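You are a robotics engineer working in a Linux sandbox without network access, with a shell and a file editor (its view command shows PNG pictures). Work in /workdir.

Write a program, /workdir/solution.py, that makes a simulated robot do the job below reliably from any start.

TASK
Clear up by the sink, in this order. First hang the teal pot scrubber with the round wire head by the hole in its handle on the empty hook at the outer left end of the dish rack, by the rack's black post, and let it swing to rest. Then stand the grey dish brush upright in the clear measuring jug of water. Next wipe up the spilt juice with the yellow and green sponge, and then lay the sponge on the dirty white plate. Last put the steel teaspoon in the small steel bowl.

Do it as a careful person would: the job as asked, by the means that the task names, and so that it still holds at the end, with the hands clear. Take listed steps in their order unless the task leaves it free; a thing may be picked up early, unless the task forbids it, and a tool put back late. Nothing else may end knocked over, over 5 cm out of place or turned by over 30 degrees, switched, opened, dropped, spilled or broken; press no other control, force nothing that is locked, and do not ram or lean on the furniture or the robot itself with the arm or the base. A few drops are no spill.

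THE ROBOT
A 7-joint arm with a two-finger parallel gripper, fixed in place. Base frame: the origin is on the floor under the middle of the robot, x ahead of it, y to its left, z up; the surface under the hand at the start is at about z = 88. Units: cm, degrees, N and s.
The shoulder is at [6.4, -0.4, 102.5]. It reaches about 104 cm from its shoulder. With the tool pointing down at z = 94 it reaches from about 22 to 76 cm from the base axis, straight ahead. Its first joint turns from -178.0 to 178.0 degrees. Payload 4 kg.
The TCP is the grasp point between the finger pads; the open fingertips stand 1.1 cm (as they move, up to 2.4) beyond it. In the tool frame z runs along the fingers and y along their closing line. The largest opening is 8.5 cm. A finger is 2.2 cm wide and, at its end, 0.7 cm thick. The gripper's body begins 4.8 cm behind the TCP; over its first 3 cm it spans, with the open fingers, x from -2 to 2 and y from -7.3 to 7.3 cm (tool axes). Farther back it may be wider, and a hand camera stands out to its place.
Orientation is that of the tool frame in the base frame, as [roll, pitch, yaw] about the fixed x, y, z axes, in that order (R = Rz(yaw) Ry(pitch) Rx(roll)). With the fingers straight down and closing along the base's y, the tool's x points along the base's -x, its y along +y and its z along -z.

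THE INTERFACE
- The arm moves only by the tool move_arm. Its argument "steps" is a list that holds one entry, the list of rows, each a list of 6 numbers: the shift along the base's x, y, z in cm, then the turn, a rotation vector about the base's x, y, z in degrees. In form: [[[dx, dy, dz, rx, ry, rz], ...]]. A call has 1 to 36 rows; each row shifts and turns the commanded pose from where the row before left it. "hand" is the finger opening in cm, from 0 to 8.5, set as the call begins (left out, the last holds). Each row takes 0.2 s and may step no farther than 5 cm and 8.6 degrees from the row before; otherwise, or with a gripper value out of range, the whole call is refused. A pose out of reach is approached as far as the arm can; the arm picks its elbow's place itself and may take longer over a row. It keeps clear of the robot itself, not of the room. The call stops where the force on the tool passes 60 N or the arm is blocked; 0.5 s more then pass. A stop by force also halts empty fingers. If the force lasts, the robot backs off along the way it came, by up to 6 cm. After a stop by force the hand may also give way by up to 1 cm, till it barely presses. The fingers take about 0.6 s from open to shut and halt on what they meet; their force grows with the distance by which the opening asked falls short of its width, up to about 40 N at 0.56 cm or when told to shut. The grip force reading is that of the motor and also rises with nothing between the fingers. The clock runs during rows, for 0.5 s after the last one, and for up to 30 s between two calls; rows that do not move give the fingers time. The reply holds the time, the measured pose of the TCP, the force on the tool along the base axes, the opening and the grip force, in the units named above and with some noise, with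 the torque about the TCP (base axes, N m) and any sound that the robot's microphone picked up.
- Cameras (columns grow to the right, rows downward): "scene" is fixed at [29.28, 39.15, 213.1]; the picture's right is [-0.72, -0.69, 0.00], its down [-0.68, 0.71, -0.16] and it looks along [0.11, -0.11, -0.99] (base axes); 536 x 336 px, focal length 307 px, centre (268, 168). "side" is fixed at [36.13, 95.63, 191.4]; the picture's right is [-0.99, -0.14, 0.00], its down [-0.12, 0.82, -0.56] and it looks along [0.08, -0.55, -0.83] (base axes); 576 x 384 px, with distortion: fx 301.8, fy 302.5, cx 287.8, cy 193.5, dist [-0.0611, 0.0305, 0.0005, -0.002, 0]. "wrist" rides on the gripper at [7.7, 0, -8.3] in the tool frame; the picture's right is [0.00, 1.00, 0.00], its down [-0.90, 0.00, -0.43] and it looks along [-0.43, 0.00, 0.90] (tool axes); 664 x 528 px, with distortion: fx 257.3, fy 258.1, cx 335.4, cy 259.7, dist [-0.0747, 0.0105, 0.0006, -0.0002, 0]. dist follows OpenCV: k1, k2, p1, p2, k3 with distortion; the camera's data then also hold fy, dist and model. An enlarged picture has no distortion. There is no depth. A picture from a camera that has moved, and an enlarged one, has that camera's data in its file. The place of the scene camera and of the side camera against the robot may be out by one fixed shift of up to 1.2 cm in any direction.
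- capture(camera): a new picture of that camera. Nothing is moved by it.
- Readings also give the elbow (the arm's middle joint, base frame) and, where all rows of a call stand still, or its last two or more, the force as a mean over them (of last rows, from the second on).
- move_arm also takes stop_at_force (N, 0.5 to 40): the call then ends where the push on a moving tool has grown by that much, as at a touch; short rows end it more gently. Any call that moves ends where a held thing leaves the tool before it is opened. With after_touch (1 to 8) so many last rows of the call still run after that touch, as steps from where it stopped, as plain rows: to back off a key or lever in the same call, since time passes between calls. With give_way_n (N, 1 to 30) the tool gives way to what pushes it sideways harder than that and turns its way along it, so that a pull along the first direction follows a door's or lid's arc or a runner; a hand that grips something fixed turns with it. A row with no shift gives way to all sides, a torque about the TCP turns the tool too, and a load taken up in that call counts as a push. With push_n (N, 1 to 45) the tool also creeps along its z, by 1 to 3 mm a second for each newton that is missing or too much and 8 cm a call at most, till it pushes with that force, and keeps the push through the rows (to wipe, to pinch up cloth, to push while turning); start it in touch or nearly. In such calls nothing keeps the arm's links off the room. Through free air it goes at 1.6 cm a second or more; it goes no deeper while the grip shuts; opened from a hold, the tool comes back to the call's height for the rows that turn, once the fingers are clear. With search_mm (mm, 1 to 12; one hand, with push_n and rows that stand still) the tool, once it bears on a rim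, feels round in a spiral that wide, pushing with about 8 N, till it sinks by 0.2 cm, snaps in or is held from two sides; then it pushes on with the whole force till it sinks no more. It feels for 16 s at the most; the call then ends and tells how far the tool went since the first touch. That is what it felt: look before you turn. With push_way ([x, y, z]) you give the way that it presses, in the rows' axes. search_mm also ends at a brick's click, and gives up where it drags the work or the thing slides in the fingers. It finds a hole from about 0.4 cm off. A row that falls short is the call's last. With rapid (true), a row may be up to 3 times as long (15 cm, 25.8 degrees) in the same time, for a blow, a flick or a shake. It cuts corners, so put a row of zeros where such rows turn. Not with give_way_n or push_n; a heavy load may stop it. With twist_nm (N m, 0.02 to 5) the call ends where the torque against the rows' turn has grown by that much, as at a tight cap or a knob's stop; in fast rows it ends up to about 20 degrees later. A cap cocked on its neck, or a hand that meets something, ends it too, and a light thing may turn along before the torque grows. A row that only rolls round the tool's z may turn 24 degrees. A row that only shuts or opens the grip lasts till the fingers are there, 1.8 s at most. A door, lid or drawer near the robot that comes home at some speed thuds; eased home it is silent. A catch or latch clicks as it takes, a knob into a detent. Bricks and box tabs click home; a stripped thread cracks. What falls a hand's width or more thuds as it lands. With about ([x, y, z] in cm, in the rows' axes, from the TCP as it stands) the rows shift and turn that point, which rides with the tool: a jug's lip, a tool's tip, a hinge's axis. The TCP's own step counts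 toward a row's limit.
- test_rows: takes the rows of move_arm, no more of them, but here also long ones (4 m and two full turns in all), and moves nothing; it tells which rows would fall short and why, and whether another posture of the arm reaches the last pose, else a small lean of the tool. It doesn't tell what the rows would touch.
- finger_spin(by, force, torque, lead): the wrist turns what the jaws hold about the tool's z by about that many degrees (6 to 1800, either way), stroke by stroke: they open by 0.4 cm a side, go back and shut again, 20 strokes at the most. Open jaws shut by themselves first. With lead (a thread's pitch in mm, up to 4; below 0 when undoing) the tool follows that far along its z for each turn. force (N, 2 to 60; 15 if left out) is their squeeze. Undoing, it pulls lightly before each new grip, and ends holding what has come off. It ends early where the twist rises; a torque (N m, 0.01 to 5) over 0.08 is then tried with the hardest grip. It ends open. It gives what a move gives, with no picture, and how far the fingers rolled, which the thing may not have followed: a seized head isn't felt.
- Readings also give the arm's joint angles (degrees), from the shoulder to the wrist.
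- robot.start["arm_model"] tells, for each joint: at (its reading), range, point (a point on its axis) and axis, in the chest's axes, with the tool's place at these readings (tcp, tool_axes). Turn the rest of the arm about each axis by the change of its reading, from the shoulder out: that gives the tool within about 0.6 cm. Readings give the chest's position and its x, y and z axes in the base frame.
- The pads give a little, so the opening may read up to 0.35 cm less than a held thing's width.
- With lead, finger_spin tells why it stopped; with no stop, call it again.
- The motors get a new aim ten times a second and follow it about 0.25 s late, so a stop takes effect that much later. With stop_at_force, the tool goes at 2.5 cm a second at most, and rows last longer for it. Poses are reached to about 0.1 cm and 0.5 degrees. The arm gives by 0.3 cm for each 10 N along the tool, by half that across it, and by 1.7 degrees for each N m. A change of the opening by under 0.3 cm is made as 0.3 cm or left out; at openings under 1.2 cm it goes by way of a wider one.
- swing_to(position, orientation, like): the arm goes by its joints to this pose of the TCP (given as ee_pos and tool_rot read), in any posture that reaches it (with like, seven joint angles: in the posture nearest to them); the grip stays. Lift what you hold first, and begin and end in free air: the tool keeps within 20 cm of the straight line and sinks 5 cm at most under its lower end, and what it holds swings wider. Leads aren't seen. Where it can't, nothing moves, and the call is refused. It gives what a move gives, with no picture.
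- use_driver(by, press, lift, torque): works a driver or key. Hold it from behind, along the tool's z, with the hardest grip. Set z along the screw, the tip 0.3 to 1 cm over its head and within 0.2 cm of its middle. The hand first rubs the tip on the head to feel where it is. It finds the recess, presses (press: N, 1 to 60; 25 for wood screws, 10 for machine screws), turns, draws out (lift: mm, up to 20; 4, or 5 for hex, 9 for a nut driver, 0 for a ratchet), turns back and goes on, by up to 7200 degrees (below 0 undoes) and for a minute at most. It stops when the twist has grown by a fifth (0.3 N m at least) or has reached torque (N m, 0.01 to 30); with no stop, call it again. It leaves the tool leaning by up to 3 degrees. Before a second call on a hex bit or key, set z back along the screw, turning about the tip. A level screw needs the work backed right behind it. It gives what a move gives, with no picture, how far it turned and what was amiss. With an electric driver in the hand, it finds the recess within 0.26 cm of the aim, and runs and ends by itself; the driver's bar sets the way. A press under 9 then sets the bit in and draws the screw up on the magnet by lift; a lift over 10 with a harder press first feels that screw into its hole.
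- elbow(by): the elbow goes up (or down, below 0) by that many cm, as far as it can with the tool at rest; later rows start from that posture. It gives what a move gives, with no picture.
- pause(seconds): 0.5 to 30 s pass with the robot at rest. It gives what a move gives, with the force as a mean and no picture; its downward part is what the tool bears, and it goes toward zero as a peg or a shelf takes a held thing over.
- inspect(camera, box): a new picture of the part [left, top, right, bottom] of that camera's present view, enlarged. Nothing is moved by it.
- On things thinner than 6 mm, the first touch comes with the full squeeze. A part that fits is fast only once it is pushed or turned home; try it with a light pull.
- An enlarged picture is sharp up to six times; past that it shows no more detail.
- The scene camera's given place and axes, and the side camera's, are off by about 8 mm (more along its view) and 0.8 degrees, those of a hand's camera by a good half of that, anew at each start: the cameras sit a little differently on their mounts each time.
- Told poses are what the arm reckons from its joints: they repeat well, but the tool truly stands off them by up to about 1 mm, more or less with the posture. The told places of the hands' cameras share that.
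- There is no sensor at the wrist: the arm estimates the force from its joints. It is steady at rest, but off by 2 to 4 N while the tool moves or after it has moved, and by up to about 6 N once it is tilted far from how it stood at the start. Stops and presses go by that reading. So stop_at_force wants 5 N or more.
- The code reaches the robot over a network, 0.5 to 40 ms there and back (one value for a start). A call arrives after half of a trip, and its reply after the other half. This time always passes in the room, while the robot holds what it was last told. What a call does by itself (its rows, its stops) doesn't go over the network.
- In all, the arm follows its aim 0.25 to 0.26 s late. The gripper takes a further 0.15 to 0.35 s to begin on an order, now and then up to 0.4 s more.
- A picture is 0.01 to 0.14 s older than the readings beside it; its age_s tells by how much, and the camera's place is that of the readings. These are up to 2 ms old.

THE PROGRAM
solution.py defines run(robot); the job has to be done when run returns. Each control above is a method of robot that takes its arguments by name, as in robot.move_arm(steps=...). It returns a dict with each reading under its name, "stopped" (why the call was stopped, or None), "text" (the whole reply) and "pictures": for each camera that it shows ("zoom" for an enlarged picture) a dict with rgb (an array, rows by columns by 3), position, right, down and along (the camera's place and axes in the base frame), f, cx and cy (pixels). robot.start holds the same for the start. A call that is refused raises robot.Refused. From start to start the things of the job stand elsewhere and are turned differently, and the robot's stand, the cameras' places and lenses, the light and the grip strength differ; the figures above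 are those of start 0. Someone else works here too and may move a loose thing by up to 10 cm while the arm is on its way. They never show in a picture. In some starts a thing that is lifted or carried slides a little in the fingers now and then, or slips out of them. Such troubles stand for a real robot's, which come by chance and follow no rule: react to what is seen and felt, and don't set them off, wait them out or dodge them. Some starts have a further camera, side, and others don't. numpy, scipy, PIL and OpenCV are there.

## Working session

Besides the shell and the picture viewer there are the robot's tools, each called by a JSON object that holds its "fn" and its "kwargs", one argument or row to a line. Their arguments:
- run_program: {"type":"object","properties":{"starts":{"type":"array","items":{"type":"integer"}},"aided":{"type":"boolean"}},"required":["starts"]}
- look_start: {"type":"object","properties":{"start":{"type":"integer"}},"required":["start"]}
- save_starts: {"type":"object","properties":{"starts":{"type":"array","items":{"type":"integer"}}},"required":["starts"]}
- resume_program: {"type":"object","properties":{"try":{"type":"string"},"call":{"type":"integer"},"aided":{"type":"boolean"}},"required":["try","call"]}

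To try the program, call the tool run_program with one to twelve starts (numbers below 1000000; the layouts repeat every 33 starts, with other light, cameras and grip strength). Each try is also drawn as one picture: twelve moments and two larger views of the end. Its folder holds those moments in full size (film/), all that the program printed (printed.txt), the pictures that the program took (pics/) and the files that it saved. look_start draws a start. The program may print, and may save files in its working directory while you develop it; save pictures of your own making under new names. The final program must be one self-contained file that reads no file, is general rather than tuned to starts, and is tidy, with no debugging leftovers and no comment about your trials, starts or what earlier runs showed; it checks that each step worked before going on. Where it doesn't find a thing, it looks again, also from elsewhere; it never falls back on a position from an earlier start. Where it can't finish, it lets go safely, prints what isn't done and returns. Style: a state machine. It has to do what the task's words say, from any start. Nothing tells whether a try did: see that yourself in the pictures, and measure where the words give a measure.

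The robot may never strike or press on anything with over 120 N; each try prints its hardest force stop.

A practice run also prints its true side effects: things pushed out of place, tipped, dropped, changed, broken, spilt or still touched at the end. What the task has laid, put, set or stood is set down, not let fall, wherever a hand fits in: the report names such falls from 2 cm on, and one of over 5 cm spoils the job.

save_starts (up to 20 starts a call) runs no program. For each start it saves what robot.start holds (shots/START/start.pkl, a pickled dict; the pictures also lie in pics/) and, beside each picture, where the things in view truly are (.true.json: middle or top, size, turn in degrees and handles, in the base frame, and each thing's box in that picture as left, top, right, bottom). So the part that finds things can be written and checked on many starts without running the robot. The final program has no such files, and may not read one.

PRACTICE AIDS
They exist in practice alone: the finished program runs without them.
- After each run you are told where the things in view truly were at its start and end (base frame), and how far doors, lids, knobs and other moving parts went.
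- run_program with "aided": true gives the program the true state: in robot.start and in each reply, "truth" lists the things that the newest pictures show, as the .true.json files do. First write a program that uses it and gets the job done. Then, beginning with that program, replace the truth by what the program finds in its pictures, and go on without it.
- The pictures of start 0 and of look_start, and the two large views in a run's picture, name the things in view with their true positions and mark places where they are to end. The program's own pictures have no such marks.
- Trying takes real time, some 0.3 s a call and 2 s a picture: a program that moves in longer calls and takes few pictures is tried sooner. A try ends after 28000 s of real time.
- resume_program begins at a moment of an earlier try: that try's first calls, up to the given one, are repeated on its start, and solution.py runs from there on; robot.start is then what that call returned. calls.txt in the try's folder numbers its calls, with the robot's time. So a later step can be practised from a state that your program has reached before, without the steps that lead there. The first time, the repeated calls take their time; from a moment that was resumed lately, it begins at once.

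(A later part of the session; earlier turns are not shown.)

```bash
cd /workdir; wc -l solution.py; sed -n 1,420p solution.py
```

```text
1808 solution.py
"""Clears up by the sink: hangs the pot scrubber, stands the dish brush in the jug, wipes up the juice,
lays the sponge on the plate and puts the teaspoon in the steel bowl.

Everything is found by fitting outlines and colours to pictures of the hand's camera. Lengths are in cm,
angles in degrees and frames are 4 x 4 matrices in the robot's base frame, unless something else is said.
"""
import itertools
from dataclasses import dataclass, replace
from enum import Enum, auto
from functools import cached_property

import cv2
import numpy as np
from numpy.lib.stride_tricks import sliding_window_view
from scipy import ndimage, optimize
from scipy.spatial.distance import cdist
from scipy.spatial.transform import Rotation

COUNTER = 88.0
X, Y, Z = np.eye(3)


class Trouble(Exception):
    """A step did not work; the state machine decides how to go on."""


# ---------------------------------------------------------------- geometry

def unit(v):
    v = np.asarray(v, float)
    return v / np.maximum(np.linalg.norm(v, axis=-1, keepdims=True), 1e-9)


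def pose(position=(0, 0, 0), axes=np.eye(3)):
    frame = np.eye(4)
    frame[:3, :3], frame[:3, 3] = axes, position
    return frame


def turn(axis, degrees):
    return pose(axes=Rotation.from_rotvec(np.asarray(axis, float) * degrees, degrees=True).as_matrix())


def shift(x=0.0, y=0.0, z=0.0):
    return pose((x, y, z))


def inverse(frame):
    return np.linalg.inv(frame)


def carry(frame, points):
    """The points of a frame (or of a stack of frames) in the outer axes."""
    points = np.asarray(points, float)
    if points.ndim == 1:
        return frame[..., :3, :3] @ points + frame[..., :3, 3]
    return points @ np.swapaxes(frame[..., :3, :3], -1, -2) + frame[..., None, :3, 3]


def heading(v):
    return float(np.degrees(np.arctan2(v[1], v[0])))


def wrap(degrees):
    return (degrees + 180) % 360 - 180


def between(a, b, share):
    """The frame so far along the straight way from a to b."""
    swing = Rotation.from_matrix(b[:3, :3] @ a[:3, :3].T).as_rotvec()
    return pose(a[:3, 3] + share * (b[:3, 3] - a[:3, 3]),
                Rotation.from_rotvec(share * swing).as_matrix() @ a[:3, :3])


def apart(a, b):
    """Distance (cm) and angle (degrees) between two frames."""
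    angle = Rotation.from_matrix(b[:3, :3] @ a[:3, :3].T).magnitude()
    return float(np.linalg.norm(b[:3, 3] - a[:3, 3])), float(np.degrees(angle))


def along(corners, step, weights=1.0):
    """The corners of a polyline, with points between them at most a step apart."""
    corners = np.asarray(corners, float)
    pieces = [np.linspace(a, b, int(np.linalg.norm((b - a) * weights) / step) + 1, endpoint=False)
              for a, b in zip(corners, corners[1:])]
    return np.vstack([*pieces, corners[-1]])


def circle(radius, z=0.0, count=60, x=0.0):
    angle = np.arange(count) * 2 * np.pi / count
    return np.column_stack([x + radius * np.cos(angle), radius * np.sin(angle), np.full(count, z)])


def lattice(*ranges):
    return np.array(list(itertools.product(*ranges)), float)


def moves(rows):
    """A stack of frames from rows of a shift and a rotation vector."""
    frames = np.tile(np.eye(4), (len(rows), 1, 1))
    frames[:, :3, 3], frames[:, :3, :3] = rows[:, :3], Rotation.from_rotvec(rows[:, 3:], degrees=True).as_matrix()
    return frames


def refine(score, frame, spread, pivot=(0, 0, 0), count=120, rounds=10):
    """The best frame near this one and its score, found by narrowing a cloud of moves about a pivot."""
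    random, middle, scatter = np.random.default_rng(0), np.zeros(6), np.diag(spread)
    best, most = frame, -np.inf
    for _ in range(rounds):
        rows = np.vstack([middle, middle + random.normal(size=(count, len(scatter))) @ scatter])
        frames = frame @ pose(pivot) @ moves(rows) @ inverse(pose(pivot))
        scores = score(frames)
        good = np.argsort(-scores)[:12]
        if scores[good[0]] > most:
            best, most = frames[good[0]], float(scores[good[0]])
        middle, scatter = rows[good].mean(axis=0), (rows[good] - middle) / np.sqrt(len(good))
    return best, most


# ---------------------------------------------------------------- the arm and its surroundings

DOWN = pose(axes=np.diag([1.0, -1.0, -1.0]))
CAMERA = pose((7.7, 0, -8.3), np.column_stack([(0, 1, 0), (-0.9028, 0, -0.4301), (-0.4301, 0, 0.9028)]))
WIDE_OPEN = 8.5
PAD_BALLS = 6
LEVER = np.array([2, 2, 1.5, 1.5, 0.8, 1.0, 0.4])


def fingertip(opening):
    """How far the fingertips stand beyond the TCP at this opening."""
    return min(2.4, np.sqrt(5.715 ** 2 - (opening / 2 - 0.49) ** 2) - 3.2)


def pad_corners(opening):
    return lattice((-1.1, 1.1), (-opening / 2 - 0.7, opening / 2 + 0.7), (fingertip(opening),))


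def hand_balls(opening):
    """Balls (x, y, z, radius) in the tool frame that cover the hand; the pads come first."""
    half, tip = opening / 2, fingertip(opening)
    paired = [(0.5, half + 0.4, tip - 0.7, 0.7), (-0.5, half + 0.4, tip - 0.7, 0.7),
              (0, half + 0.6, tip - 2.4, 1.2), (0, half + 1.5, tip - 4.8, 1.7),
              (0, 4.4 + 0.12 * opening, -6.8, 2.0), (5.3, 2.6, -16, 2.6)]
    single = [(0, 0, -7.5, 3.4), (0, 0, -11.5, 4.2), (0, 0, -16, 4.3), (0, 0, -21, 4.3), (0, 0, -26, 5.5),
              (0, 0, -31, 6.5), (8.2, 0, -9.4, 2.2), (5, 0, -9.5, 1.8)]
    return np.array([(x, side * y, z, r) for x, y, z, r in paired for side in (1, -1)] + single)


class Kinematics:
    """The arm's joints, in radians; every method takes a stack of postures or poses."""

    def __init__(self, start):
        model = start["arm_model"]
        chest = pose(start["chest position"], np.array(start["chest axes"]).T)
        self.zero = np.radians(model["at"])
        self.low, self.high = (np.radians(model["range"]) + np.radians([5, -5])).T
        self.points = carry(chest, model["point"])
        self.axes = unit(np.array(model["axis"]) @ chest[:3, :3].T)
        self.tool = tool_pose(start)
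        self.shoulder = self.points[1]
        self.upper, self.fore, self.hand = np.linalg.norm(
            np.diff([*self.points[[1, 3, 5]], self.tool[:3, 3]], axis=0), axis=1)

    def forward(self, postures):
        """The tool's frames, and a point and the axis of each joint."""
        count = len(postures)
        moved = np.tile(np.eye(4), (count, 1, 1))
        points, axes = np.empty((2, count, 7, 3))
        for joint, (point, axis) in enumerate(zip(self.points, self.axes)):
            points[:, joint], axes[:, joint] = carry(moved, point), moved[:, :3, :3] @ axis
            angle = (postures[:, joint] - self.zero[joint])[:, None, None]
            cross = np.cross(np.eye(3), axis)
            step = np.tile(np.eye(4), (count, 1, 1))
            step[:, :3, :3] += np.sin(angle) * cross + (1 - np.cos(angle)) * (cross @ cross)
            step[:, :3, 3] = point - step[:, :3, :3] @ point
            moved = moved @ step
        return moved @ self.tool, points, axes

    def track(self, frames, postures, rounds=25):
        """The postures near the given ones that reach the frames, and which of them do."""
        for _ in range(rounds):
            tools, points, axes = self.forward(postures)
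            swing = Rotation.from_matrix(frames[:, :3, :3] @ np.swapaxes(tools[:, :3, :3], 1, 2)).as_rotvec()
            miss = np.hstack([(frames[:, :3, 3] - tools[:, :3, 3]) / 30, swing])
            reached = np.abs(miss).max(axis=1) < 2e-3
            if reached.all():
                break
            rates = np.concatenate([np.cross(axes, tools[:, None, :3, 3] - points) / 30, axes], axis=2)
            pull = np.linalg.solve(np.swapaxes(rates, 1, 2) @ rates + 1e-3 * np.eye(6), miss[..., None])
            step = (rates @ pull)[..., 0]
            step /= np.maximum(1, np.abs(step).max(axis=1, keepdims=True) / 0.3)
            postures = np.clip(postures + step, self.low, self.high)
        return postures, reached

    def solve(self, frames, bend):
        """Postures with the elbow up and the wrist bent to the given side (1 or -1)."""
        reach = frames[:, :3, 3] - self.hand * frames[:, :3, 2] - self.shoulder
        span = np.clip(np.linalg.norm(reach, axis=1), 25, self.upper + self.fore - 0.2)
        postures = np.zeros((len(frames), 7))
        postures[:, 0] = np.arctan2(reach[:, 1], reach[:, 0])
        postures[:, 1] = (np.arctan2(np.hypot(reach[:, 0], reach[:, 1]), reach[:, 2])
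                          - np.arccos((self.upper ** 2 + span ** 2 - self.fore ** 2) / (2 * self.upper * span)))
        postures[:, 3] = np.arccos((span ** 2 - self.upper ** 2 - self.fore ** 2) / (2 * self.upper * self.fore))

        def angle(axis, a, b):
            return np.arctan2(np.sum(axis * np.cross(a, b), axis=1), np.sum(a * b, axis=1))

        tools, _, axes = self.forward(postures)
        hinge = bend * unit(np.cross(tools[:, :3, 2], frames[:, :3, 2]))
        postures[:, 4] = angle(axes[:, 4], axes[:, 5], hinge)
        postures[:, 5] = angle(hinge, tools[:, :3, 2], frames[:, :3, 2])
        tools, _, axes = self.forward(postures)
        postures[:, 6] = angle(axes[:, 6], tools[:, :3, 0], frames[:, :3, 0])
        return self.track(frames, np.clip(postures, self.low, self.high))


def beyond(a, b):
    """The distance from a corner, below 0 inside it, given the distances beyond its two faces."""
    return np.sqrt(np.maximum(a, 0) ** 2 + np.maximum(b, 0) ** 2) + np.minimum(np.maximum(a, b), 0)


@dataclass
class Block:
    """An upright prism with rounded corners, or only its wall."""
    frame: np.ndarray
    half: tuple
    radius: float
    bottom: float
    top: float
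    hollow: bool = False

    def gap(self, points):
        (cos, sin), x, y = self.frame[:2, 0], points[..., 0] - self.frame[0, 3], points[..., 1] - self.frame[1, 3]
        side = beyond(np.abs(cos * x + sin * y) - self.half[0], np.abs(cos * y - sin * x) - self.half[1]) - self.radius
        if self.hollow:
            side = np.abs(side)
        return beyond(side, np.maximum(self.bottom - points[..., 2], points[..., 2] - self.top))


def box(frame, xs, ys, zs):
    middle = frame @ shift(np.mean(xs), np.mean(ys))
    return Block(middle, (np.ptp(xs) / 2, np.ptp(ys) / 2), 0.0, *zs)


@dataclass
class Balls:
    balls: np.ndarray

    def gap(self, points):
        gaps = cdist(self.balls[:, :3], points.reshape(-1, 3)) - self.balls[:, 3:]
        return gaps.min(axis=0).reshape(points.shape[:-1])


@dataclass
class Several:
    parts: tuple

    def gap(self, points):
        return np.min([part.gap(points) for part in self.parts], axis=0)


class Planner:
    """Finds postures and paths that keep the arm, and what it holds, off the obstacles."""

    def __init__(self, kinematics):
        self.kinematics = kinematics
        self.obstacles = {"counter": box(pose(), (-300, 300), (-300, 300), (0, COUNTER)),
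                          "mast": Block(shift(-3, 18), (0, 0), 3.0, 0, 150),
                          "mast head": Block(shift(0, 17), (5, 5), 2.0, 150, 160)}
        self.random = np.random.default_rng(0)
        self.risk = None

    def clearance(self, postures, opening, load=(), touching=()):
        """The least gap of each posture. Pads and load may come up to what is named in touching."""
        tools, joints, _ = self.kinematics.forward(postures)
        balls = np.vstack([np.reshape(load, (-1, 4)), hand_balls(opening)])
        points = carry(tools, balls[:, :3])
        shoulder, elbow, wrist = joints[:, 1:2], joints[:, 3:4], joints[:, 5:6]
        share = np.clip(np.sum((points - shoulder) * (elbow - shoulder), axis=2) / self.kinematics.upper ** 2, 0, 1)
        own = np.linalg.norm(points - shoulder - share[..., None] * (elbow - shoulder), axis=2) - 6.5
        column = Block(pose(self.kinematics.points[0]), (0, 0), 6.0, 0, self.kinematics.shoulder[2])
        least = (np.minimum(own, column.gap(points)) - balls[:, 3]).min(axis=1)
        links = [elbow + t * (wrist - elbow) for t in (0, 0.3, 0.55, 0.8)] + [shoulder + 0.7 * (elbow - shoulder)]
        points = np.concatenate([points, *links], axis=1)
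        radii = np.r_[balls[:, 3], 7.5, 5.5, 4.8, 5.5, 6.0]
        for name, obstacle in self.obstacles.items():
            first = len(load) + PAD_BALLS if name in touching else 0
            least = np.minimum(least, (obstacle.gap(points[:, first:]) - radii[first:]).min(axis=1))
        return least

    def rate(self, ways, near, opening, load=(), touching=()):
        """The first posture and the cost of each way (a row of tool frames); infinite where it is barred."""
        ways = np.asarray(ways)
        firsts, costs = np.zeros((len(ways), 7)), np.full(len(ways), np.inf)
        for bend in (1, -1):
            first, able = self.kinematics.solve(ways[:, 0], bend)
            alive = np.flatnonzero(able)
            postures, gap, cost = first[alive], np.inf, 0.25 * np.abs(first[alive] - near).max(axis=1)
            for step in range(ways.shape[1]):
                if not len(alive):
                    break
                onward, able = self.kinematics.track(ways[alive, step], postures, 12)
                cost += np.maximum(np.abs(onward - postures).max(axis=1) - 0.9, 0) + self.strain(onward) / 2
                gap = np.minimum(gap, self.clearance(onward, opening, load, touching))
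                able &= gap > -0.4
                alive, postures, gap, cost = alive[able], onward[able], gap[able], cost[able]
            cost = cost + 0.15 * np.maximum(3.5 - gap, 0) ** 2
            better = cost < costs[alive]
            firsts[alive[better]], costs[alive[better]] = first[alive[better]], cost[better]
        return firsts, costs

    def strain(self, postures):
        """A cost for nearness to the joints' ends and for an elbow that is swung aside."""
        slack = np.minimum(postures - self.kinematics.low, self.kinematics.high - postures)
        return np.sum(np.maximum(1 - slack / 0.2, 0) ** 2, axis=1) + 0.3 * postures[:, 2] ** 2

    def path(self, start, goal, opening, load):
        """Postures from start to goal with as wide a margin as can be found: an empty hand goes high, a load low."""
        ends = np.array([start, goal])
        at_ends = self.clearance(ends, opening, load) - 0.4

        def slack(postures):
            """By how much postures keep the margin, which narrows toward a cramped end."""
            away = np.maximum(np.linalg.norm((postures[:, None] - ends) * LEVER, axis=2) - 0.1, 0)
            needed = np.maximum(at_ends + margin * away, np.minimum(at_ends + 8 * away, 0)).min(axis=1)
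            return self.clearance(postures, opening, load) - np.minimum(needed, margin)

        def advance(a, b):
            """The postures from a toward b, as far as they keep the margin, and whether that is all the way."""
            postures = np.linspace(a, b, int(np.abs(b - a).max() / 0.04) + 2)[1:]
            good = slack(postures) >= 0
            return postures[np.logical_and.accumulate(good)], good.all()

        def toll(postures):
            tools = self.kinematics.forward(postures)[0]
            risk = (self.risk(carry(tools, load[:, :3])).mean(axis=1) if len(load)
                    else np.maximum(COUNTER + 25 - tools[:, 2, 3], 0) / 30)
            return (0.25 + risk) ** 2 + 3 * np.maximum(0.4 - slack(postures), 0) ** 2 + 0.3 * self.strain(postures)

        def routes():
            if np.linalg.norm((goal - start) * LEVER) < 1.1:
                yield ends
            yield self.ease(self.by_hub(ends, toll), toll)
            route = ends if advance(start, goal)[1] else self.grow(ends, self.scatter(ends, count // 2), advance)
            if route is not None:
                route = self.shorten(route, advance)
                yield self.ease(route, toll)
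                yield route

        for margin, count in ((3.0, 200), (2.0, 400), (1.0, 800)):
            for found in routes():
                if slack(along(found, 0.04)).min() > -0.15 * margin:
                    return found[1:]
        raise Trouble("no clear path")

    def by_hub(self, ends, toll):
        """The cheapest of some routes with one corner, at which the tool is already turned as at the end."""
        first, last = self.kinematics.forward(ends)[0]
        places = between(first, last, 0.4)[:3, 3] + self.random.normal(0, 10, (80, 3))
        hubs = self.kinematics.track(np.array([pose(place, last[:3, :3]) for place in places]),
                                     np.tile(ends[1], (len(places), 1)), 10)[0]
        hubs = np.vstack([hubs, ends.mean(axis=0)])
        legs = np.linspace(hubs[:, None], ends, 8, endpoint=False)
        tolls = np.sqrt(toll(legs.reshape(-1, 7))).reshape(legs.shape[:3]).mean(axis=0)
        best = np.argmin(np.sum(tolls * np.linalg.norm(hubs[:, None] - ends, axis=2), axis=1))
        return [ends[0], hubs[best], ends[1]]

    @staticmethod
    def shorten(route, advance):
        """Cuts the corners of a route, to and fro."""
        for _ in range(4):
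            rest, route = along(route, 0.15, LEVER)[::-1], []
            while len(rest) > 1:
                route.append(rest[0])
                rest = rest[next(i for i in range(len(rest) - 1, 0, -1) if i == 1 or advance(rest[0], rest[i])[1]):]
            route.append(rest[0])
        return route

    def ease(self, route, toll):
        """Bends a route so that the toll of its postures, weighed by its steps, comes to the least."""
        corners = along(route, 0.9)
        if len(corners) < 3:
            return corners
        mix = along(np.eye(len(corners)), 0.2)

        def total(inner):
            corners[1:-1] = inner.reshape(-1, 7)
            postures = mix @ corners
            tolls = toll((postures[:, None] + 0.01 * np.eye(8, 7)).reshape(-1, 7)).reshape(-1, 8)
            here, steps = tolls[:, 7:], np.diff(postures, axis=0, prepend=postures[:1], append=postures[-1:])
            weights = np.convolve(np.sum(steps ** 2, axis=1), (1, 1), "valid")[:, None]
            slopes = weights * (tolls[:, :7] - here) / 0.01
            slopes -= 2 * np.diff(steps * np.convolve(here[:, 0], (1, 1))[:, None], axis=0)
            return np.sum(weights * here), (mix.T @ slopes)[1:-1].ravel()

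        limits = list(zip(self.kinematics.low, self.kinematics.high)) * (len(corners) - 2)
        found = optimize.minimize(total, corners[1:-1].flatten(), jac=True, bounds=limits, options={"maxfun": 70})
        corners[1:-1] = found.x.reshape(-1, 7)
        return corners

    def scatter(self, ends, count):
        """Random postures: with the tool drawn back from either end, and between such."""
        tools, random = self.kinematics.forward(ends)[0], self.random
        frames = [shift(*random.normal(0, 6, 3)) @ backed(tools[i % 2], *random.uniform(0, 20, 2))
                  @ turn(random.normal(size=3), 15) for i in range(count)]
        near = self.kinematics.track(np.array(frames), np.tile(ends, (count // 2, 1)), 10)[0]
        a, b = near[random.integers(count, size=(2, count))]
        spread = random.uniform(0.1, 1, (count, 1)) * (0.7, 0.35, 0.15, 0.6, 0.5, 0.5, 0.6)
        mixed = a + random.random((count, 1)) * (b - a) + random.normal(0, spread)
        return random.permutation(np.vstack([near, np.clip(mixed, self.kinematics.low, self.kinematics.high)]))

    @staticmethod
    def grow(ends, aims, advance):
        """Grows a tree of postures from each end toward the aims, and returns a route once they meet."""
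        trees = [[[end]] for end in ends]
        for count, aim in enumerate(aims):
            routes = {}
            for side in (count % 2, 1 - count % 2):
                tips = np.array([route[-1] for route in trees[side]])
                route = trees[side][int(np.argmin(np.linalg.norm((tips - aim) * LEVER, axis=1)))]
```

```bash
cd /workdir; sed -n 421,850p solution.py
```

```text
                postures, whole = advance(route[-1], aim)
                if not len(postures):
                    break
                aim = postures[-1 if whole else len(postures) * 2 // 3]
                routes[side] = route + [aim]
                trees[side].append(routes[side])
            else:
                if whole:
                    return routes[0] + routes[1][-2::-1]
        return None


def backed(frames, distance, rise=0.0):
    """Tool frames drawn back along the fingers, and raised."""
    return shift(z=rise) @ frames @ shift(z=-distance)


def tool_pose(reading):
    return pose(reading["ee_pos"], Rotation.from_euler("xyz", reading["tool_rot"], degrees=True).as_matrix())


class Arm:
    """Moves the real arm, keeps its latest readings and knows what it holds."""

    def __init__(self, robot):
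        self.robot, self.reading = robot, robot.start
        self.kinematics = Kinematics(robot.start)
        self.planner = Planner(self.kinematics)
        self.held, self.in_hand, self.lost_at = None, pose(), None

    @property
    def tool(self):
        return tool_pose(self.reading)

    @property
    def posture(self):
        return np.radians(self.reading["joint angles"])

    @property
    def opening(self):
        return float(np.clip(self.reading["grip_width"], 0, WIDE_OPEN))

    @property
    def load(self):
        return self.held.balls_in(self.in_hand) if self.held else ()

    def note(self, reading):
        """Keeps a reply, and tells whether the move was stopped."""
        self.reading = reading
        if self.held and not self.held.is_held(reading):
            name, self.held = self.held.name, None
            self.lost_at = shift(*(self.tool @ self.in_hand)[:2, 3], COUNTER)
            raise Trouble(f"the {name} slipped out of the fingers")
        return bool(reading["stopped"])

    def pause(self, seconds):
        self.note(self.robot.pause(seconds=seconds))

    def fingers(self, opening):
        self.note(self.robot.move_arm(steps=[[[0.0] * 6]], hand=float(opening)))

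    def glide(self, *frames, step=2.5, **options):
        """Goes on straight lines through the frames, and tells whether it was stopped on the way."""
        rows, last = [], self.tool
        for frame in frames:
            distance, angle = apart(last, frame)
            count = int(max(distance / step, angle / (2 * step))) + 1
            swing = Rotation.from_matrix(frame[:3, :3] @ last[:3, :3].T).as_rotvec(degrees=True)
            rows += [(np.r_[frame[:3, 3] - last[:3, 3], swing] / count).tolist()] * count
            last = frame
        return any(self.note(self.robot.move_arm(steps=[rows[first:first + 36]], **options))
                   for first in range(0, len(rows), 36))

    def go(self, *frames, **options):
        """Glides where nothing is to be touched."""
        if self.glide(*frames, **options):
            raise Trouble(f"the arm was stopped: {self.reading['stopped']}")
        if apart(self.tool, frames[-1])[0] > 1.0:
            raise Trouble("the arm fell short of its goal")

    def route(self, goal):
        """Postures, at most 45 degrees apart, that lead to this one and clear all known obstacles."""
        corners = [self.posture, *self.planner.path(self.posture, goal, self.opening, self.load)]
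        return [posture for a, b in zip(corners, corners[1:])
                for posture in np.linspace(a, b, int(np.abs(b - a).max() / np.radians(45)) + 2)[1:]]

    def swing(self, posture):
        frames = self.kinematics.forward(np.linspace(self.posture, posture, 7)[1:])[0]
        try:
            stopped = self.note(self.robot.swing_to(
                position=frames[-1, :3, 3].tolist(), like=np.degrees(posture).tolist(),
                orientation=Rotation.from_matrix(frames[-1, :3, :3]).as_euler("xyz", degrees=True).tolist()))
        except self.robot.Refused:
            stopped = self.glide(*frames)
        if stopped:
            raise Trouble(f"the arm was stopped: {self.reading['stopped']}")


# ---------------------------------------------------------------- the things and the ways to handle them

@dataclass(frozen=True, eq=False)
class Utensil:
    """A thing to be picked up. Its frame lies on the counter, with x toward its working end."""
    name: str
    balls: np.ndarray
    width: float             # where it is gripped
    widths: tuple            # finger openings at which it is held
    spots: tuple             # places along x to grip it, the best first
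    tilts: tuple             # of the fingers toward the working end, the best first
    leans: tuple             # of the fingers to the side
    sides: tuple             # where the hand's camera is: 0 over the working end, 180 over the other
    other_spots: tuple = ()  # places that do for shifting it
    floor: float = 0.2       # the fingertips' gap to the counter
    squeeze: float = 0.0     # the opening asked for when gripping

    @property
    def opening(self):
        return min(self.width + 2.0, WIDE_OPEN)

    def is_held(self, reading):
        return self.widths[0] < reading["grip_width"] < self.widths[1] and reading["finger_force"] > 2

    def balls_in(self, frame):
        return np.column_stack([carry(frame, self.balls[:, :3]), self.balls[:, 3]])

    def obstacle(self, frame):
        return Balls(self.balls_in(frame))

    def middle(self, spot):
        """The point on the thing's axis at this place along x."""
        return np.array([spot, 0, np.interp(spot, self.balls[:, 0], self.balls[:, 2])])

    def grasps(self, any_hold=False):
        """Tool frames in the thing's frame and their costs; with any_hold, those that only serve to shift it."""
        choices = (self.spots, self.tilts, self.leans, self.sides)
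        if any_hold:
            choices = (self.spots + self.other_spots, range(-60, 61, 15), range(-30, 31, 10), (0, 180))
        frames, costs, hand = [], [], hand_balls(self.width + 1)
        for spot, tilt, lean, side in lattice(*choices):
            frame, middle = turn(X, lean) @ turn(Y, -tilt) @ DOWN @ turn(Z, side), self.middle(spot)
            corners = carry(frame, pad_corners(self.width + 1.5 * (lean != 0)))[:, 2]
            z = self.floor - min(corners.min(), carry(frame, pad_corners(self.width))[:, 2].min())
            x, y = frame[:2, 2] * (middle[2] - z) / frame[2, 2]
            frame = shift(spot - x, -y, z) @ frame
            if (self.floor + self.width * np.sin(np.radians(abs(lean))) < middle[2] + 0.1
                    and np.all(Balls(self.balls).gap(carry(frame, hand[:, :3])) > hand[:, 3] - 0.5)):
                frames.append(frame)
                costs.append(abs(spot - self.spots[0]) / 12 + abs(tilt - self.tilts[0]) / 60 + abs(lean) / 12)
        return np.array(frames), np.array(costs)


@dataclass(frozen=True, eq=False)
class Vessel:
    """A round thing that stands on the counter. Its frame lies on the counter under its middle, x toward any handle."""
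    name: str
    radius: float
    height: float
    hollow: bool = False
    spout_to_handle: tuple = ()

    def obstacle(self, frame):
        levels = (COUNTER, COUNTER + self.height)
        parts = [Block(frame, (0, 0), self.radius, *levels, self.hollow)]
        if self.spout_to_handle:
            parts.append(box(frame, self.spout_to_handle, (-1.5, 1.5), levels))
        return Several(parts)


SCRUBBER = Utensil("pot scrubber", np.vstack([along([(0, 0, 0.4, 1.15), (15, 0, 0.4, 1.2)], 2.2), (19.2, 0, 1.4, 3.5)]),
                   width=2.5, widths=(1.2, 3.2), floor=0.03,
                   spots=(9.3,), tilts=(0, -8, 8), leans=(0,), sides=(180,), other_spots=(5, 1.5, 12, 14.5))
BRUSH = Utensil("dish brush", along([(-11.7, 0, 0.6, 0.9), (-7, 0, 1.3, 1.25), (5, 0, 3, 1), (7.5, 0, 2.1, 2.1),
                                     (10, 0, 2, 2.5)], 2.7),
                width=2.5, widths=(0.9, 3.2),
                spots=(-6.5, -8.5), tilts=(45, 38, 52), leans=(0, -8, 8), sides=(0,), other_spots=(-3, 1, 4.5))
SPONGE = Utensil("sponge", lattice((-2.9, 0, 2.9), (-1.4, 1.4), (1.6,), (1.8,)),
                 width=6.0, widths=(3.0, 6.6), floor=0.9, squeeze=4.0,
                 spots=(0,), tilts=(0, 15, -15, 25, -25, 35, -35, 45, -45), leans=(0, -6, 6), sides=(0, 180))
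SPOON = Utensil("teaspoon", np.vstack([along([(-6.5, 0, 0.15, 0.5), (-3.5, 0, 0.35, 0.5), (1.7, 0, 1.3, 0.4)], 1.5),
                                       (5, 0, 0.8, 1.7)]),
                width=0.8, widths=(0.15, 1.6), floor=-0.03,
                spots=(-0.7, 0.5, -1.7), tilts=(0, 15, -15, 30), leans=(0,), sides=(0, 180), other_spots=(-3, 1.7))
JUG = Vessel("measuring jug", 6.0, 14.5, spout_to_handle=(-8.2, 10))
PLATE = Vessel("plate", 10.0, 2.0)
BEAKER = Vessel("beaker", 4.1, 16.2)
BOWL = Vessel("steel bowl", 7.0, 5.3, hollow=True)

HOOK_WIRE = np.array([(0, 0, 0), (0.9, 0, -0.79), (1.78, 0, -0.79), (2.48, 0, -0.16), (2.48, 0, 3.5)])
HOOK_ON_RACK = shift(14.8, 0.8, 29.3)
HOLE = shift(z=0.4)


def furniture(rack):
    """The dish rack and what is built round it. Its frame lies on the counter at the free end of its foot."""
    def part(xs, ys, zs):
        return box(rack, xs, ys, COUNTER + np.array(zs))

    return {"wall": part((27.5, 60), (-200, 200), (0, 150)),
            "cupboard": part((-7, 30), (-200, 200), (64, 150)),
            "tall cupboard": part((-200, 30), (-200, -64), (-COUNTER, 150)),
            "shelf": part((-1.5, 24), (-80, -0.6), (34, 64)),
            "foot": part((-1, 24), (-1, 1), (0, 3.0)),
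            "post": part((20.8, 24), (-1, 1), (0, 57)),
            "boards": part((19, 30), (5, 46), (0, 36)),
            "bottle and kettle": part((12, 30), (35, 200), (0, 29)),
            "hanging utensils": part((15.8, 24), (-70, -4.5), (13, 34)),
            "tap": part((-6.5, 24), (-39, -33), (0, 34))}


def worktop(rack):
    """The counter from its front edge to the wall, as far as the sink; by the sink it is less deep."""
    return Several([box(rack, (front, 27.5), (end, 100), (0, COUNTER)) for front, end in ((-45.7, -6.5), (-37, -16.5))])


def on_hook(hook, x, z, pitch, yaw=0.0):
    """The scrubber's frame with its hole at this place from the hook's tip, and its head swung out by pitch."""
    return hook @ shift(x, 0, z) @ turn(Z, yaw) @ turn(Y, 90 + pitch) @ turn(X, 180) @ inverse(HOLE)


def hanging_ways(hook):
    """Scrubber frames that lead its hole over the tip and down the wire, and their costs."""
    choices = lattice((20, 16, 12), (0, -8, 8))
    ways = [[on_hook(hook, -3, 1.1, pitch, yaw), on_hook(hook, -0.33, 0.1, pitch, yaw),
             on_hook(hook, 0.45, -0.39, pitch, yaw), on_hook(hook, 0.9, -0.7, pitch - 4, yaw),
             on_hook(hook, 1.3, -0.8, 8, yaw), on_hook(hook, 1.3, -1.25, 8, yaw)] for pitch, yaw in choices]
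    return np.array(ways), (20 - choices[:, 0]) / 15 + np.abs(choices[:, 1]) / 15


def in_jug(jug, side, roll, offset, height, lean):
    """The brush's frame, head down in the jug and leaning to a side."""
    return jug @ turn(Z, side) @ shift(offset, 0, height) @ turn(Y, 90 + lean) @ turn(X, roll) @ shift(-10, 0, -2)


def standing_ways(jug, bowl):
    """Brush frames from over the jug to leaning on its rim, away from the spout and the bowl, and their costs."""
    choices, ways = lattice(range(-105, 106, 35), range(0, 360, 30), (35, 20, 0)), []
    for side, roll, slant in choices:
        over = in_jug(jug, side, roll, 0, JUG.height + 7, 0)
        ways.append([over @ shift(10, 0, 2) @ turn(Y, -slant) @ shift(-10, 0, -2), over,
                     in_jug(jug, side, roll, 0, 5, 0), in_jug(jug, side, roll, -0.3, 3.0, 21)])
    toward_bowl = np.cos(np.radians(choices[:, 0] - heading(carry(inverse(jug), bowl[:3, 3])) + 30))
    return np.array(ways), np.abs(choices[:, 1] - 180) / 600 + (35 - choices[:, 2]) / 40 + (1 + toward_bowl) / 2


def in_bowl(bowl, side, roll=0.0, offset=3.0, slope=31):
    """The spoon's frame with its tip on the bowl's bottom and its handle over the rim."""
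    return bowl @ turn(Z, side) @ shift(offset, 0, 0.8) @ turn(Y, slope) @ shift(-6.3, 0, -0.5) @ turn(X, roll)


def putting_ways(bowl):
    """Spoon frames from over the bowl down into it, and their costs."""
    choices = lattice(range(0, 360, 15), range(-45, 46, 15), (0, 1))
    lying = np.array([in_bowl(bowl, side, roll, 3 - 1.5 * steep, 31 + 8 * steep) for side, roll, steep in choices])
    ways = np.stack([shift(z=rise) @ lying for rise in (BOWL.height + 2.5, 3, 0)], axis=1)
    return ways, np.abs(choices[:, 1]) / 150 + choices[:, 2] / 5


def leaning(head, level, play, rim, rolls):
    """Frames with a thing's head at a level within some play of the origin, and its handle on a rim (radius, z)."""
    x, y, side, roll = lattice(*[np.linspace(-play, play, 9)] * 2, range(0, 360, 6), rolls).T
    ahead = x * np.cos(np.radians(side)) + y * np.sin(np.radians(side))
    slope = np.degrees(np.arctan2(rim[1] - level, ahead + np.sqrt(np.abs(rim[0] ** 2 - x * x - y * y + ahead ** 2))))
    turns = Rotation.from_euler("ZYX", np.column_stack([side, slope, roll]), degrees=True).as_rotvec(degrees=True)
    return moves(np.column_stack([x, y, np.full_like(x, level), turns])[np.hypot(x, y) <= play]) @ inverse(pose(head))


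def resting_frames(utensil):
    """The frames, in that of its vessel, in which a thing may come to rest there."""
    if utensil is BRUSH:
        return leaning((10, 0, 2), 2.8, 3.0, (4.9, JUG.height), range(0, 360, 90))
    if utensil is SPOON:
        return leaning((6.3, 0, 0.6), 0.9, 5.2, (6.7, BOWL.height + 0.3), (0, 180))
    return moves(lattice(range(-4, 5), range(-4, 5), (0.6,), (0,), (0,), range(0, 180, 10)))


def laying_ways(spots, height=0.0, pitch=15):
    """Frames of a thing lying flat, from over the spots down onto them and turned every way, and their costs."""
    ways = [[shift(*spot[:2], COUNTER + height + rise) @ turn(Z, yaw) for rise in (9, 0)]
            for spot in spots for yaw in range(0, 360, pitch)]
    return np.array(ways), np.zeros(len(ways))


def wiping_ways(spill, plate):
    """Sponge frames for strokes to and fro in two lanes that cover the spill's points; nearness to the plate costs."""
    ways = []
    for yaw in range(0, 360, 15):
        axes = shift(*spill.mean(axis=0)) @ turn(Z, yaw)
        local = carry(inverse(axes), spill)[:, :2]
        middle, half = (local.max(axis=0) + local.min(axis=0)) / 2, np.ptp(local, axis=0) / 2
        lane, stroke = max(half[0] - 3, 0.5), max(half[1] + 0.5, 3)
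        ways.append([axes @ shift(*middle) @ shift(x * lane, y * stroke, z)
                     for x, y, z in ((0, 0, 9), (0, 0, 0), (-1, -1, 0), (-1, 1, 0), (1, 1, 0), (1, -1, 0))])
    reach = np.linalg.norm(carry(np.array(ways), SPONGE.balls[:, :3]) - plate[:3, 3], axis=-1).min(axis=(1, 2))
    return np.array(ways), np.maximum(PLATE.radius + 5 - reach, 0) ** 2 / 6


def views(point, distances, holding):
    """Tool frames from which the hand's camera sees a point clear of the fingers, and their costs."""
    choices = lattice(range(0, 360, 45), range(-135, 136, 45), (0, 20, 40), distances)
    choices = choices[(choices[:, 2] > 0) | (choices[:, 0] == 0)]
    aim = turn(X, -24) @ turn(Y, -18) if holding else turn(X, -10)
    frames = [shift(*point) @ turn(Z, azimuth) @ turn(Y, -slant) @ DOWN
              @ turn(Z, 90 + roll + 180 * (slant == 0 == roll)) @ shift(z=-distance) @ aim @ inverse(CAMERA)
              for azimuth, roll, slant, distance in choices]
    return np.array(frames)[:, None], choices[:, 2] / 50 + np.abs(choices[:, 3] - distances[0]) / 30


# ---------------------------------------------------------------- pictures

TONE = np.array([(1 / 3, 1, -0.5), (1 / 3, 0, 1), (1 / 3, -1, -0.5)], np.float32)


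class Colour(Enum):
    """The mean and the tolerance of brightness, warmth and greenness, as logarithms against the counter."""
    BARE = (-0.15, 0, 0), (0.7, 0.1, 0.06)
    TEAL = (-0.25, -0.55, 0.18), (0.9, 0.3, 0.14)
    GREY = (-0.35, -0.14, -0.02), (0.7, 0.085, 0.06)
    GREEN = (-0.87, -0.23, 0.36), (0.9, 0.25, 0.2)
    WHITE = (0.15, -0.09, -0.01), (0.45, 0.08, 0.06)
    WATER = (-0.25, -0.08, 0.01), (0.6, 0.08, 0.06)
    STEEL = (-1.05, 0.02, 0), (0.75, 0.2, 0.08)
    BLACK = (-1.6, -0.05, 0), (0.7, 0.3, 0.15)
    JUICE = (-0.2, 0.4, 0.03), (0.7, 0.24, 0.08)
    DISTINCT = "whatever is lighter or darker than its surroundings"
    GLINTING = "whatever has fine edges that run every way, as the reflections in a spoon's bowl"


def slopes(image):
    """The squares and the product of a picture's slopes along its rows and columns."""
    image = cv2.GaussianBlur(image, (0, 0), 0.8)
    du, dv = cv2.Sobel(image, -1, 1, 0), cv2.Sobel(image, -1, 0, 1)
    return (du * du).sum(axis=2), (dv * dv).sum(axis=2), (du * dv).sum(axis=2)


def edge_field(image):
    """The direction of the edge at each pixel, as the cosine and sine of its double; 0 where there is no edge."""
    uu, vv, uv = slopes(image)
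    strength = uu + vv
    grain = 6 * np.percentile(strength, 35) + 0.1
    sharp = np.dstack([vv - uu, -2 * uv]) / (cv2.dilate(strength, np.ones((3, 3))) + grain)[..., None]
    return (0.6 * sharp + 1.1 * cv2.GaussianBlur(sharp, (0, 0), 2.0)).astype(np.float32)


def doubled(directions):
    u, v = directions[..., 0], directions[..., 1]
    return np.stack([u * u - v * v, 2 * u * v], axis=-1) / (u * u + v * v + 1e-12)[..., None]


def line(corners, step=0.5):
    """An outline along a polyline: rows of a point, a direction and, for a rod, its radius (a fourth column)."""
    rows = along(corners, step)
    middles, directions = (rows[1:] + rows[:-1]) / 2, unit(np.diff(rows[:, :3], axis=0))
    if rows.shape[1] == 3:
        return np.column_stack([middles, directions, np.zeros(len(middles))])
    return np.vstack([np.column_stack([middles[:, :3], directions, side * middles[:, 3]]) for side in (1, -1)])


def ring(radius, z, x=0.0, count=48):
    points = circle(radius, z, count, x)
    return line([*points, points[0]], np.inf)


def mirrored(rows):
    """Points or an outline, together with their image across the plane y = 0."""
    return np.vstack([rows, rows * (1, -1, 1, 1, -1, 1, 1)[:rows.shape[1]]])


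@dataclass(frozen=True, eq=False)
class Look:
    """How a thing shows in a picture: outlines that all have to be there, and points of known colours."""
    outlines: list
    colours: list = ()
    flat: bool = True       # its outlines tell little when they are seen edge-on
    odds: float = 1.0
    crowded: float = 0.0    # the share of its score that it keeps where the counter round it is not bare

    @property
    def middle(self):
        return np.vstack(self.outlines)[:, :3].mean(axis=0)

    @property
    def reach(self):
        return np.linalg.norm(np.vstack(self.outlines)[:, :3] - self.middle, axis=1).max()

    @property
    def alone(self):
        """The look without the counter round it."""
        return replace(self, colours=[pair for pair in self.colours if pair[0] is not Colour.BARE])

    def moved(self, frame):
        outlines = [np.hstack([carry(frame, rows[:, :3]), rows[:, 3:6] @ frame[:3, :3].T, rows[:, 6:]])
                    for rows in self.outlines]
        return replace(self, outlines=outlines, colours=[(colour, carry(frame, at)) for colour, at in self.colours])

    def score(self, fits, shares):
        """One score, up to about 1, from how well each outline fits and each colour is met."""
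        edges = np.prod([np.clip(fit, 0, 1.2) + 0.05 for fit in fits], axis=0) ** (1 / len(fits))
        own, around = (np.prod([0.2 + 0.8 * share for (colour, _), share in zip(self.colours, shares)
                                if (colour is Colour.BARE) == bare], axis=0) for bare in (False, True))
        return self.odds * edges * own * np.maximum(around, self.crowded)


class Picture:
    """A picture of the hand's camera, with the camera's true frame and a mask of what the hand hides."""

    def __init__(self, data, mounting, scale=1.0):
        told = pose(data["position"], np.column_stack([data["right"], data["down"], data["along"]]))
        self.tool = told @ inverse(CAMERA)
        self.frame = self.tool @ mounting
        self.place = self.frame[:3, 3]
        self.focal = scale * np.array([data["f"], data.get("fy", data["f"])])
        self.centre = scale * (np.array([data["cx"], data["cy"]]) + 0.5) - 0.5
        self.distortion = data.get("dist", np.zeros(5))
        rgb = cv2.resize(np.asarray(data["rgb"], np.float32), None, fx=scale, fy=scale, interpolation=cv2.INTER_AREA)
        self.light = np.log(rgb + 16)
        self.clear = np.ones(rgb.shape[:2], np.float32)
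        self.glare = (rgb.max(axis=2) > 248).astype(np.float32)
        self.tone, self.worktop, self.layers = None, None, {}

    @cached_property
    def edges(self):
        return edge_field(self.light)

    def layer(self, colour):
        """How like this colour each pixel is, from 0 to 1."""
        if colour not in self.layers:
            self.layers[colour] = self.likeness(colour, self.focal[0] / (self.place[2] - COUNTER)).astype(np.float32)
        return self.layers[colour]

    def likeness(self, colour, pixels_per_cm):
```

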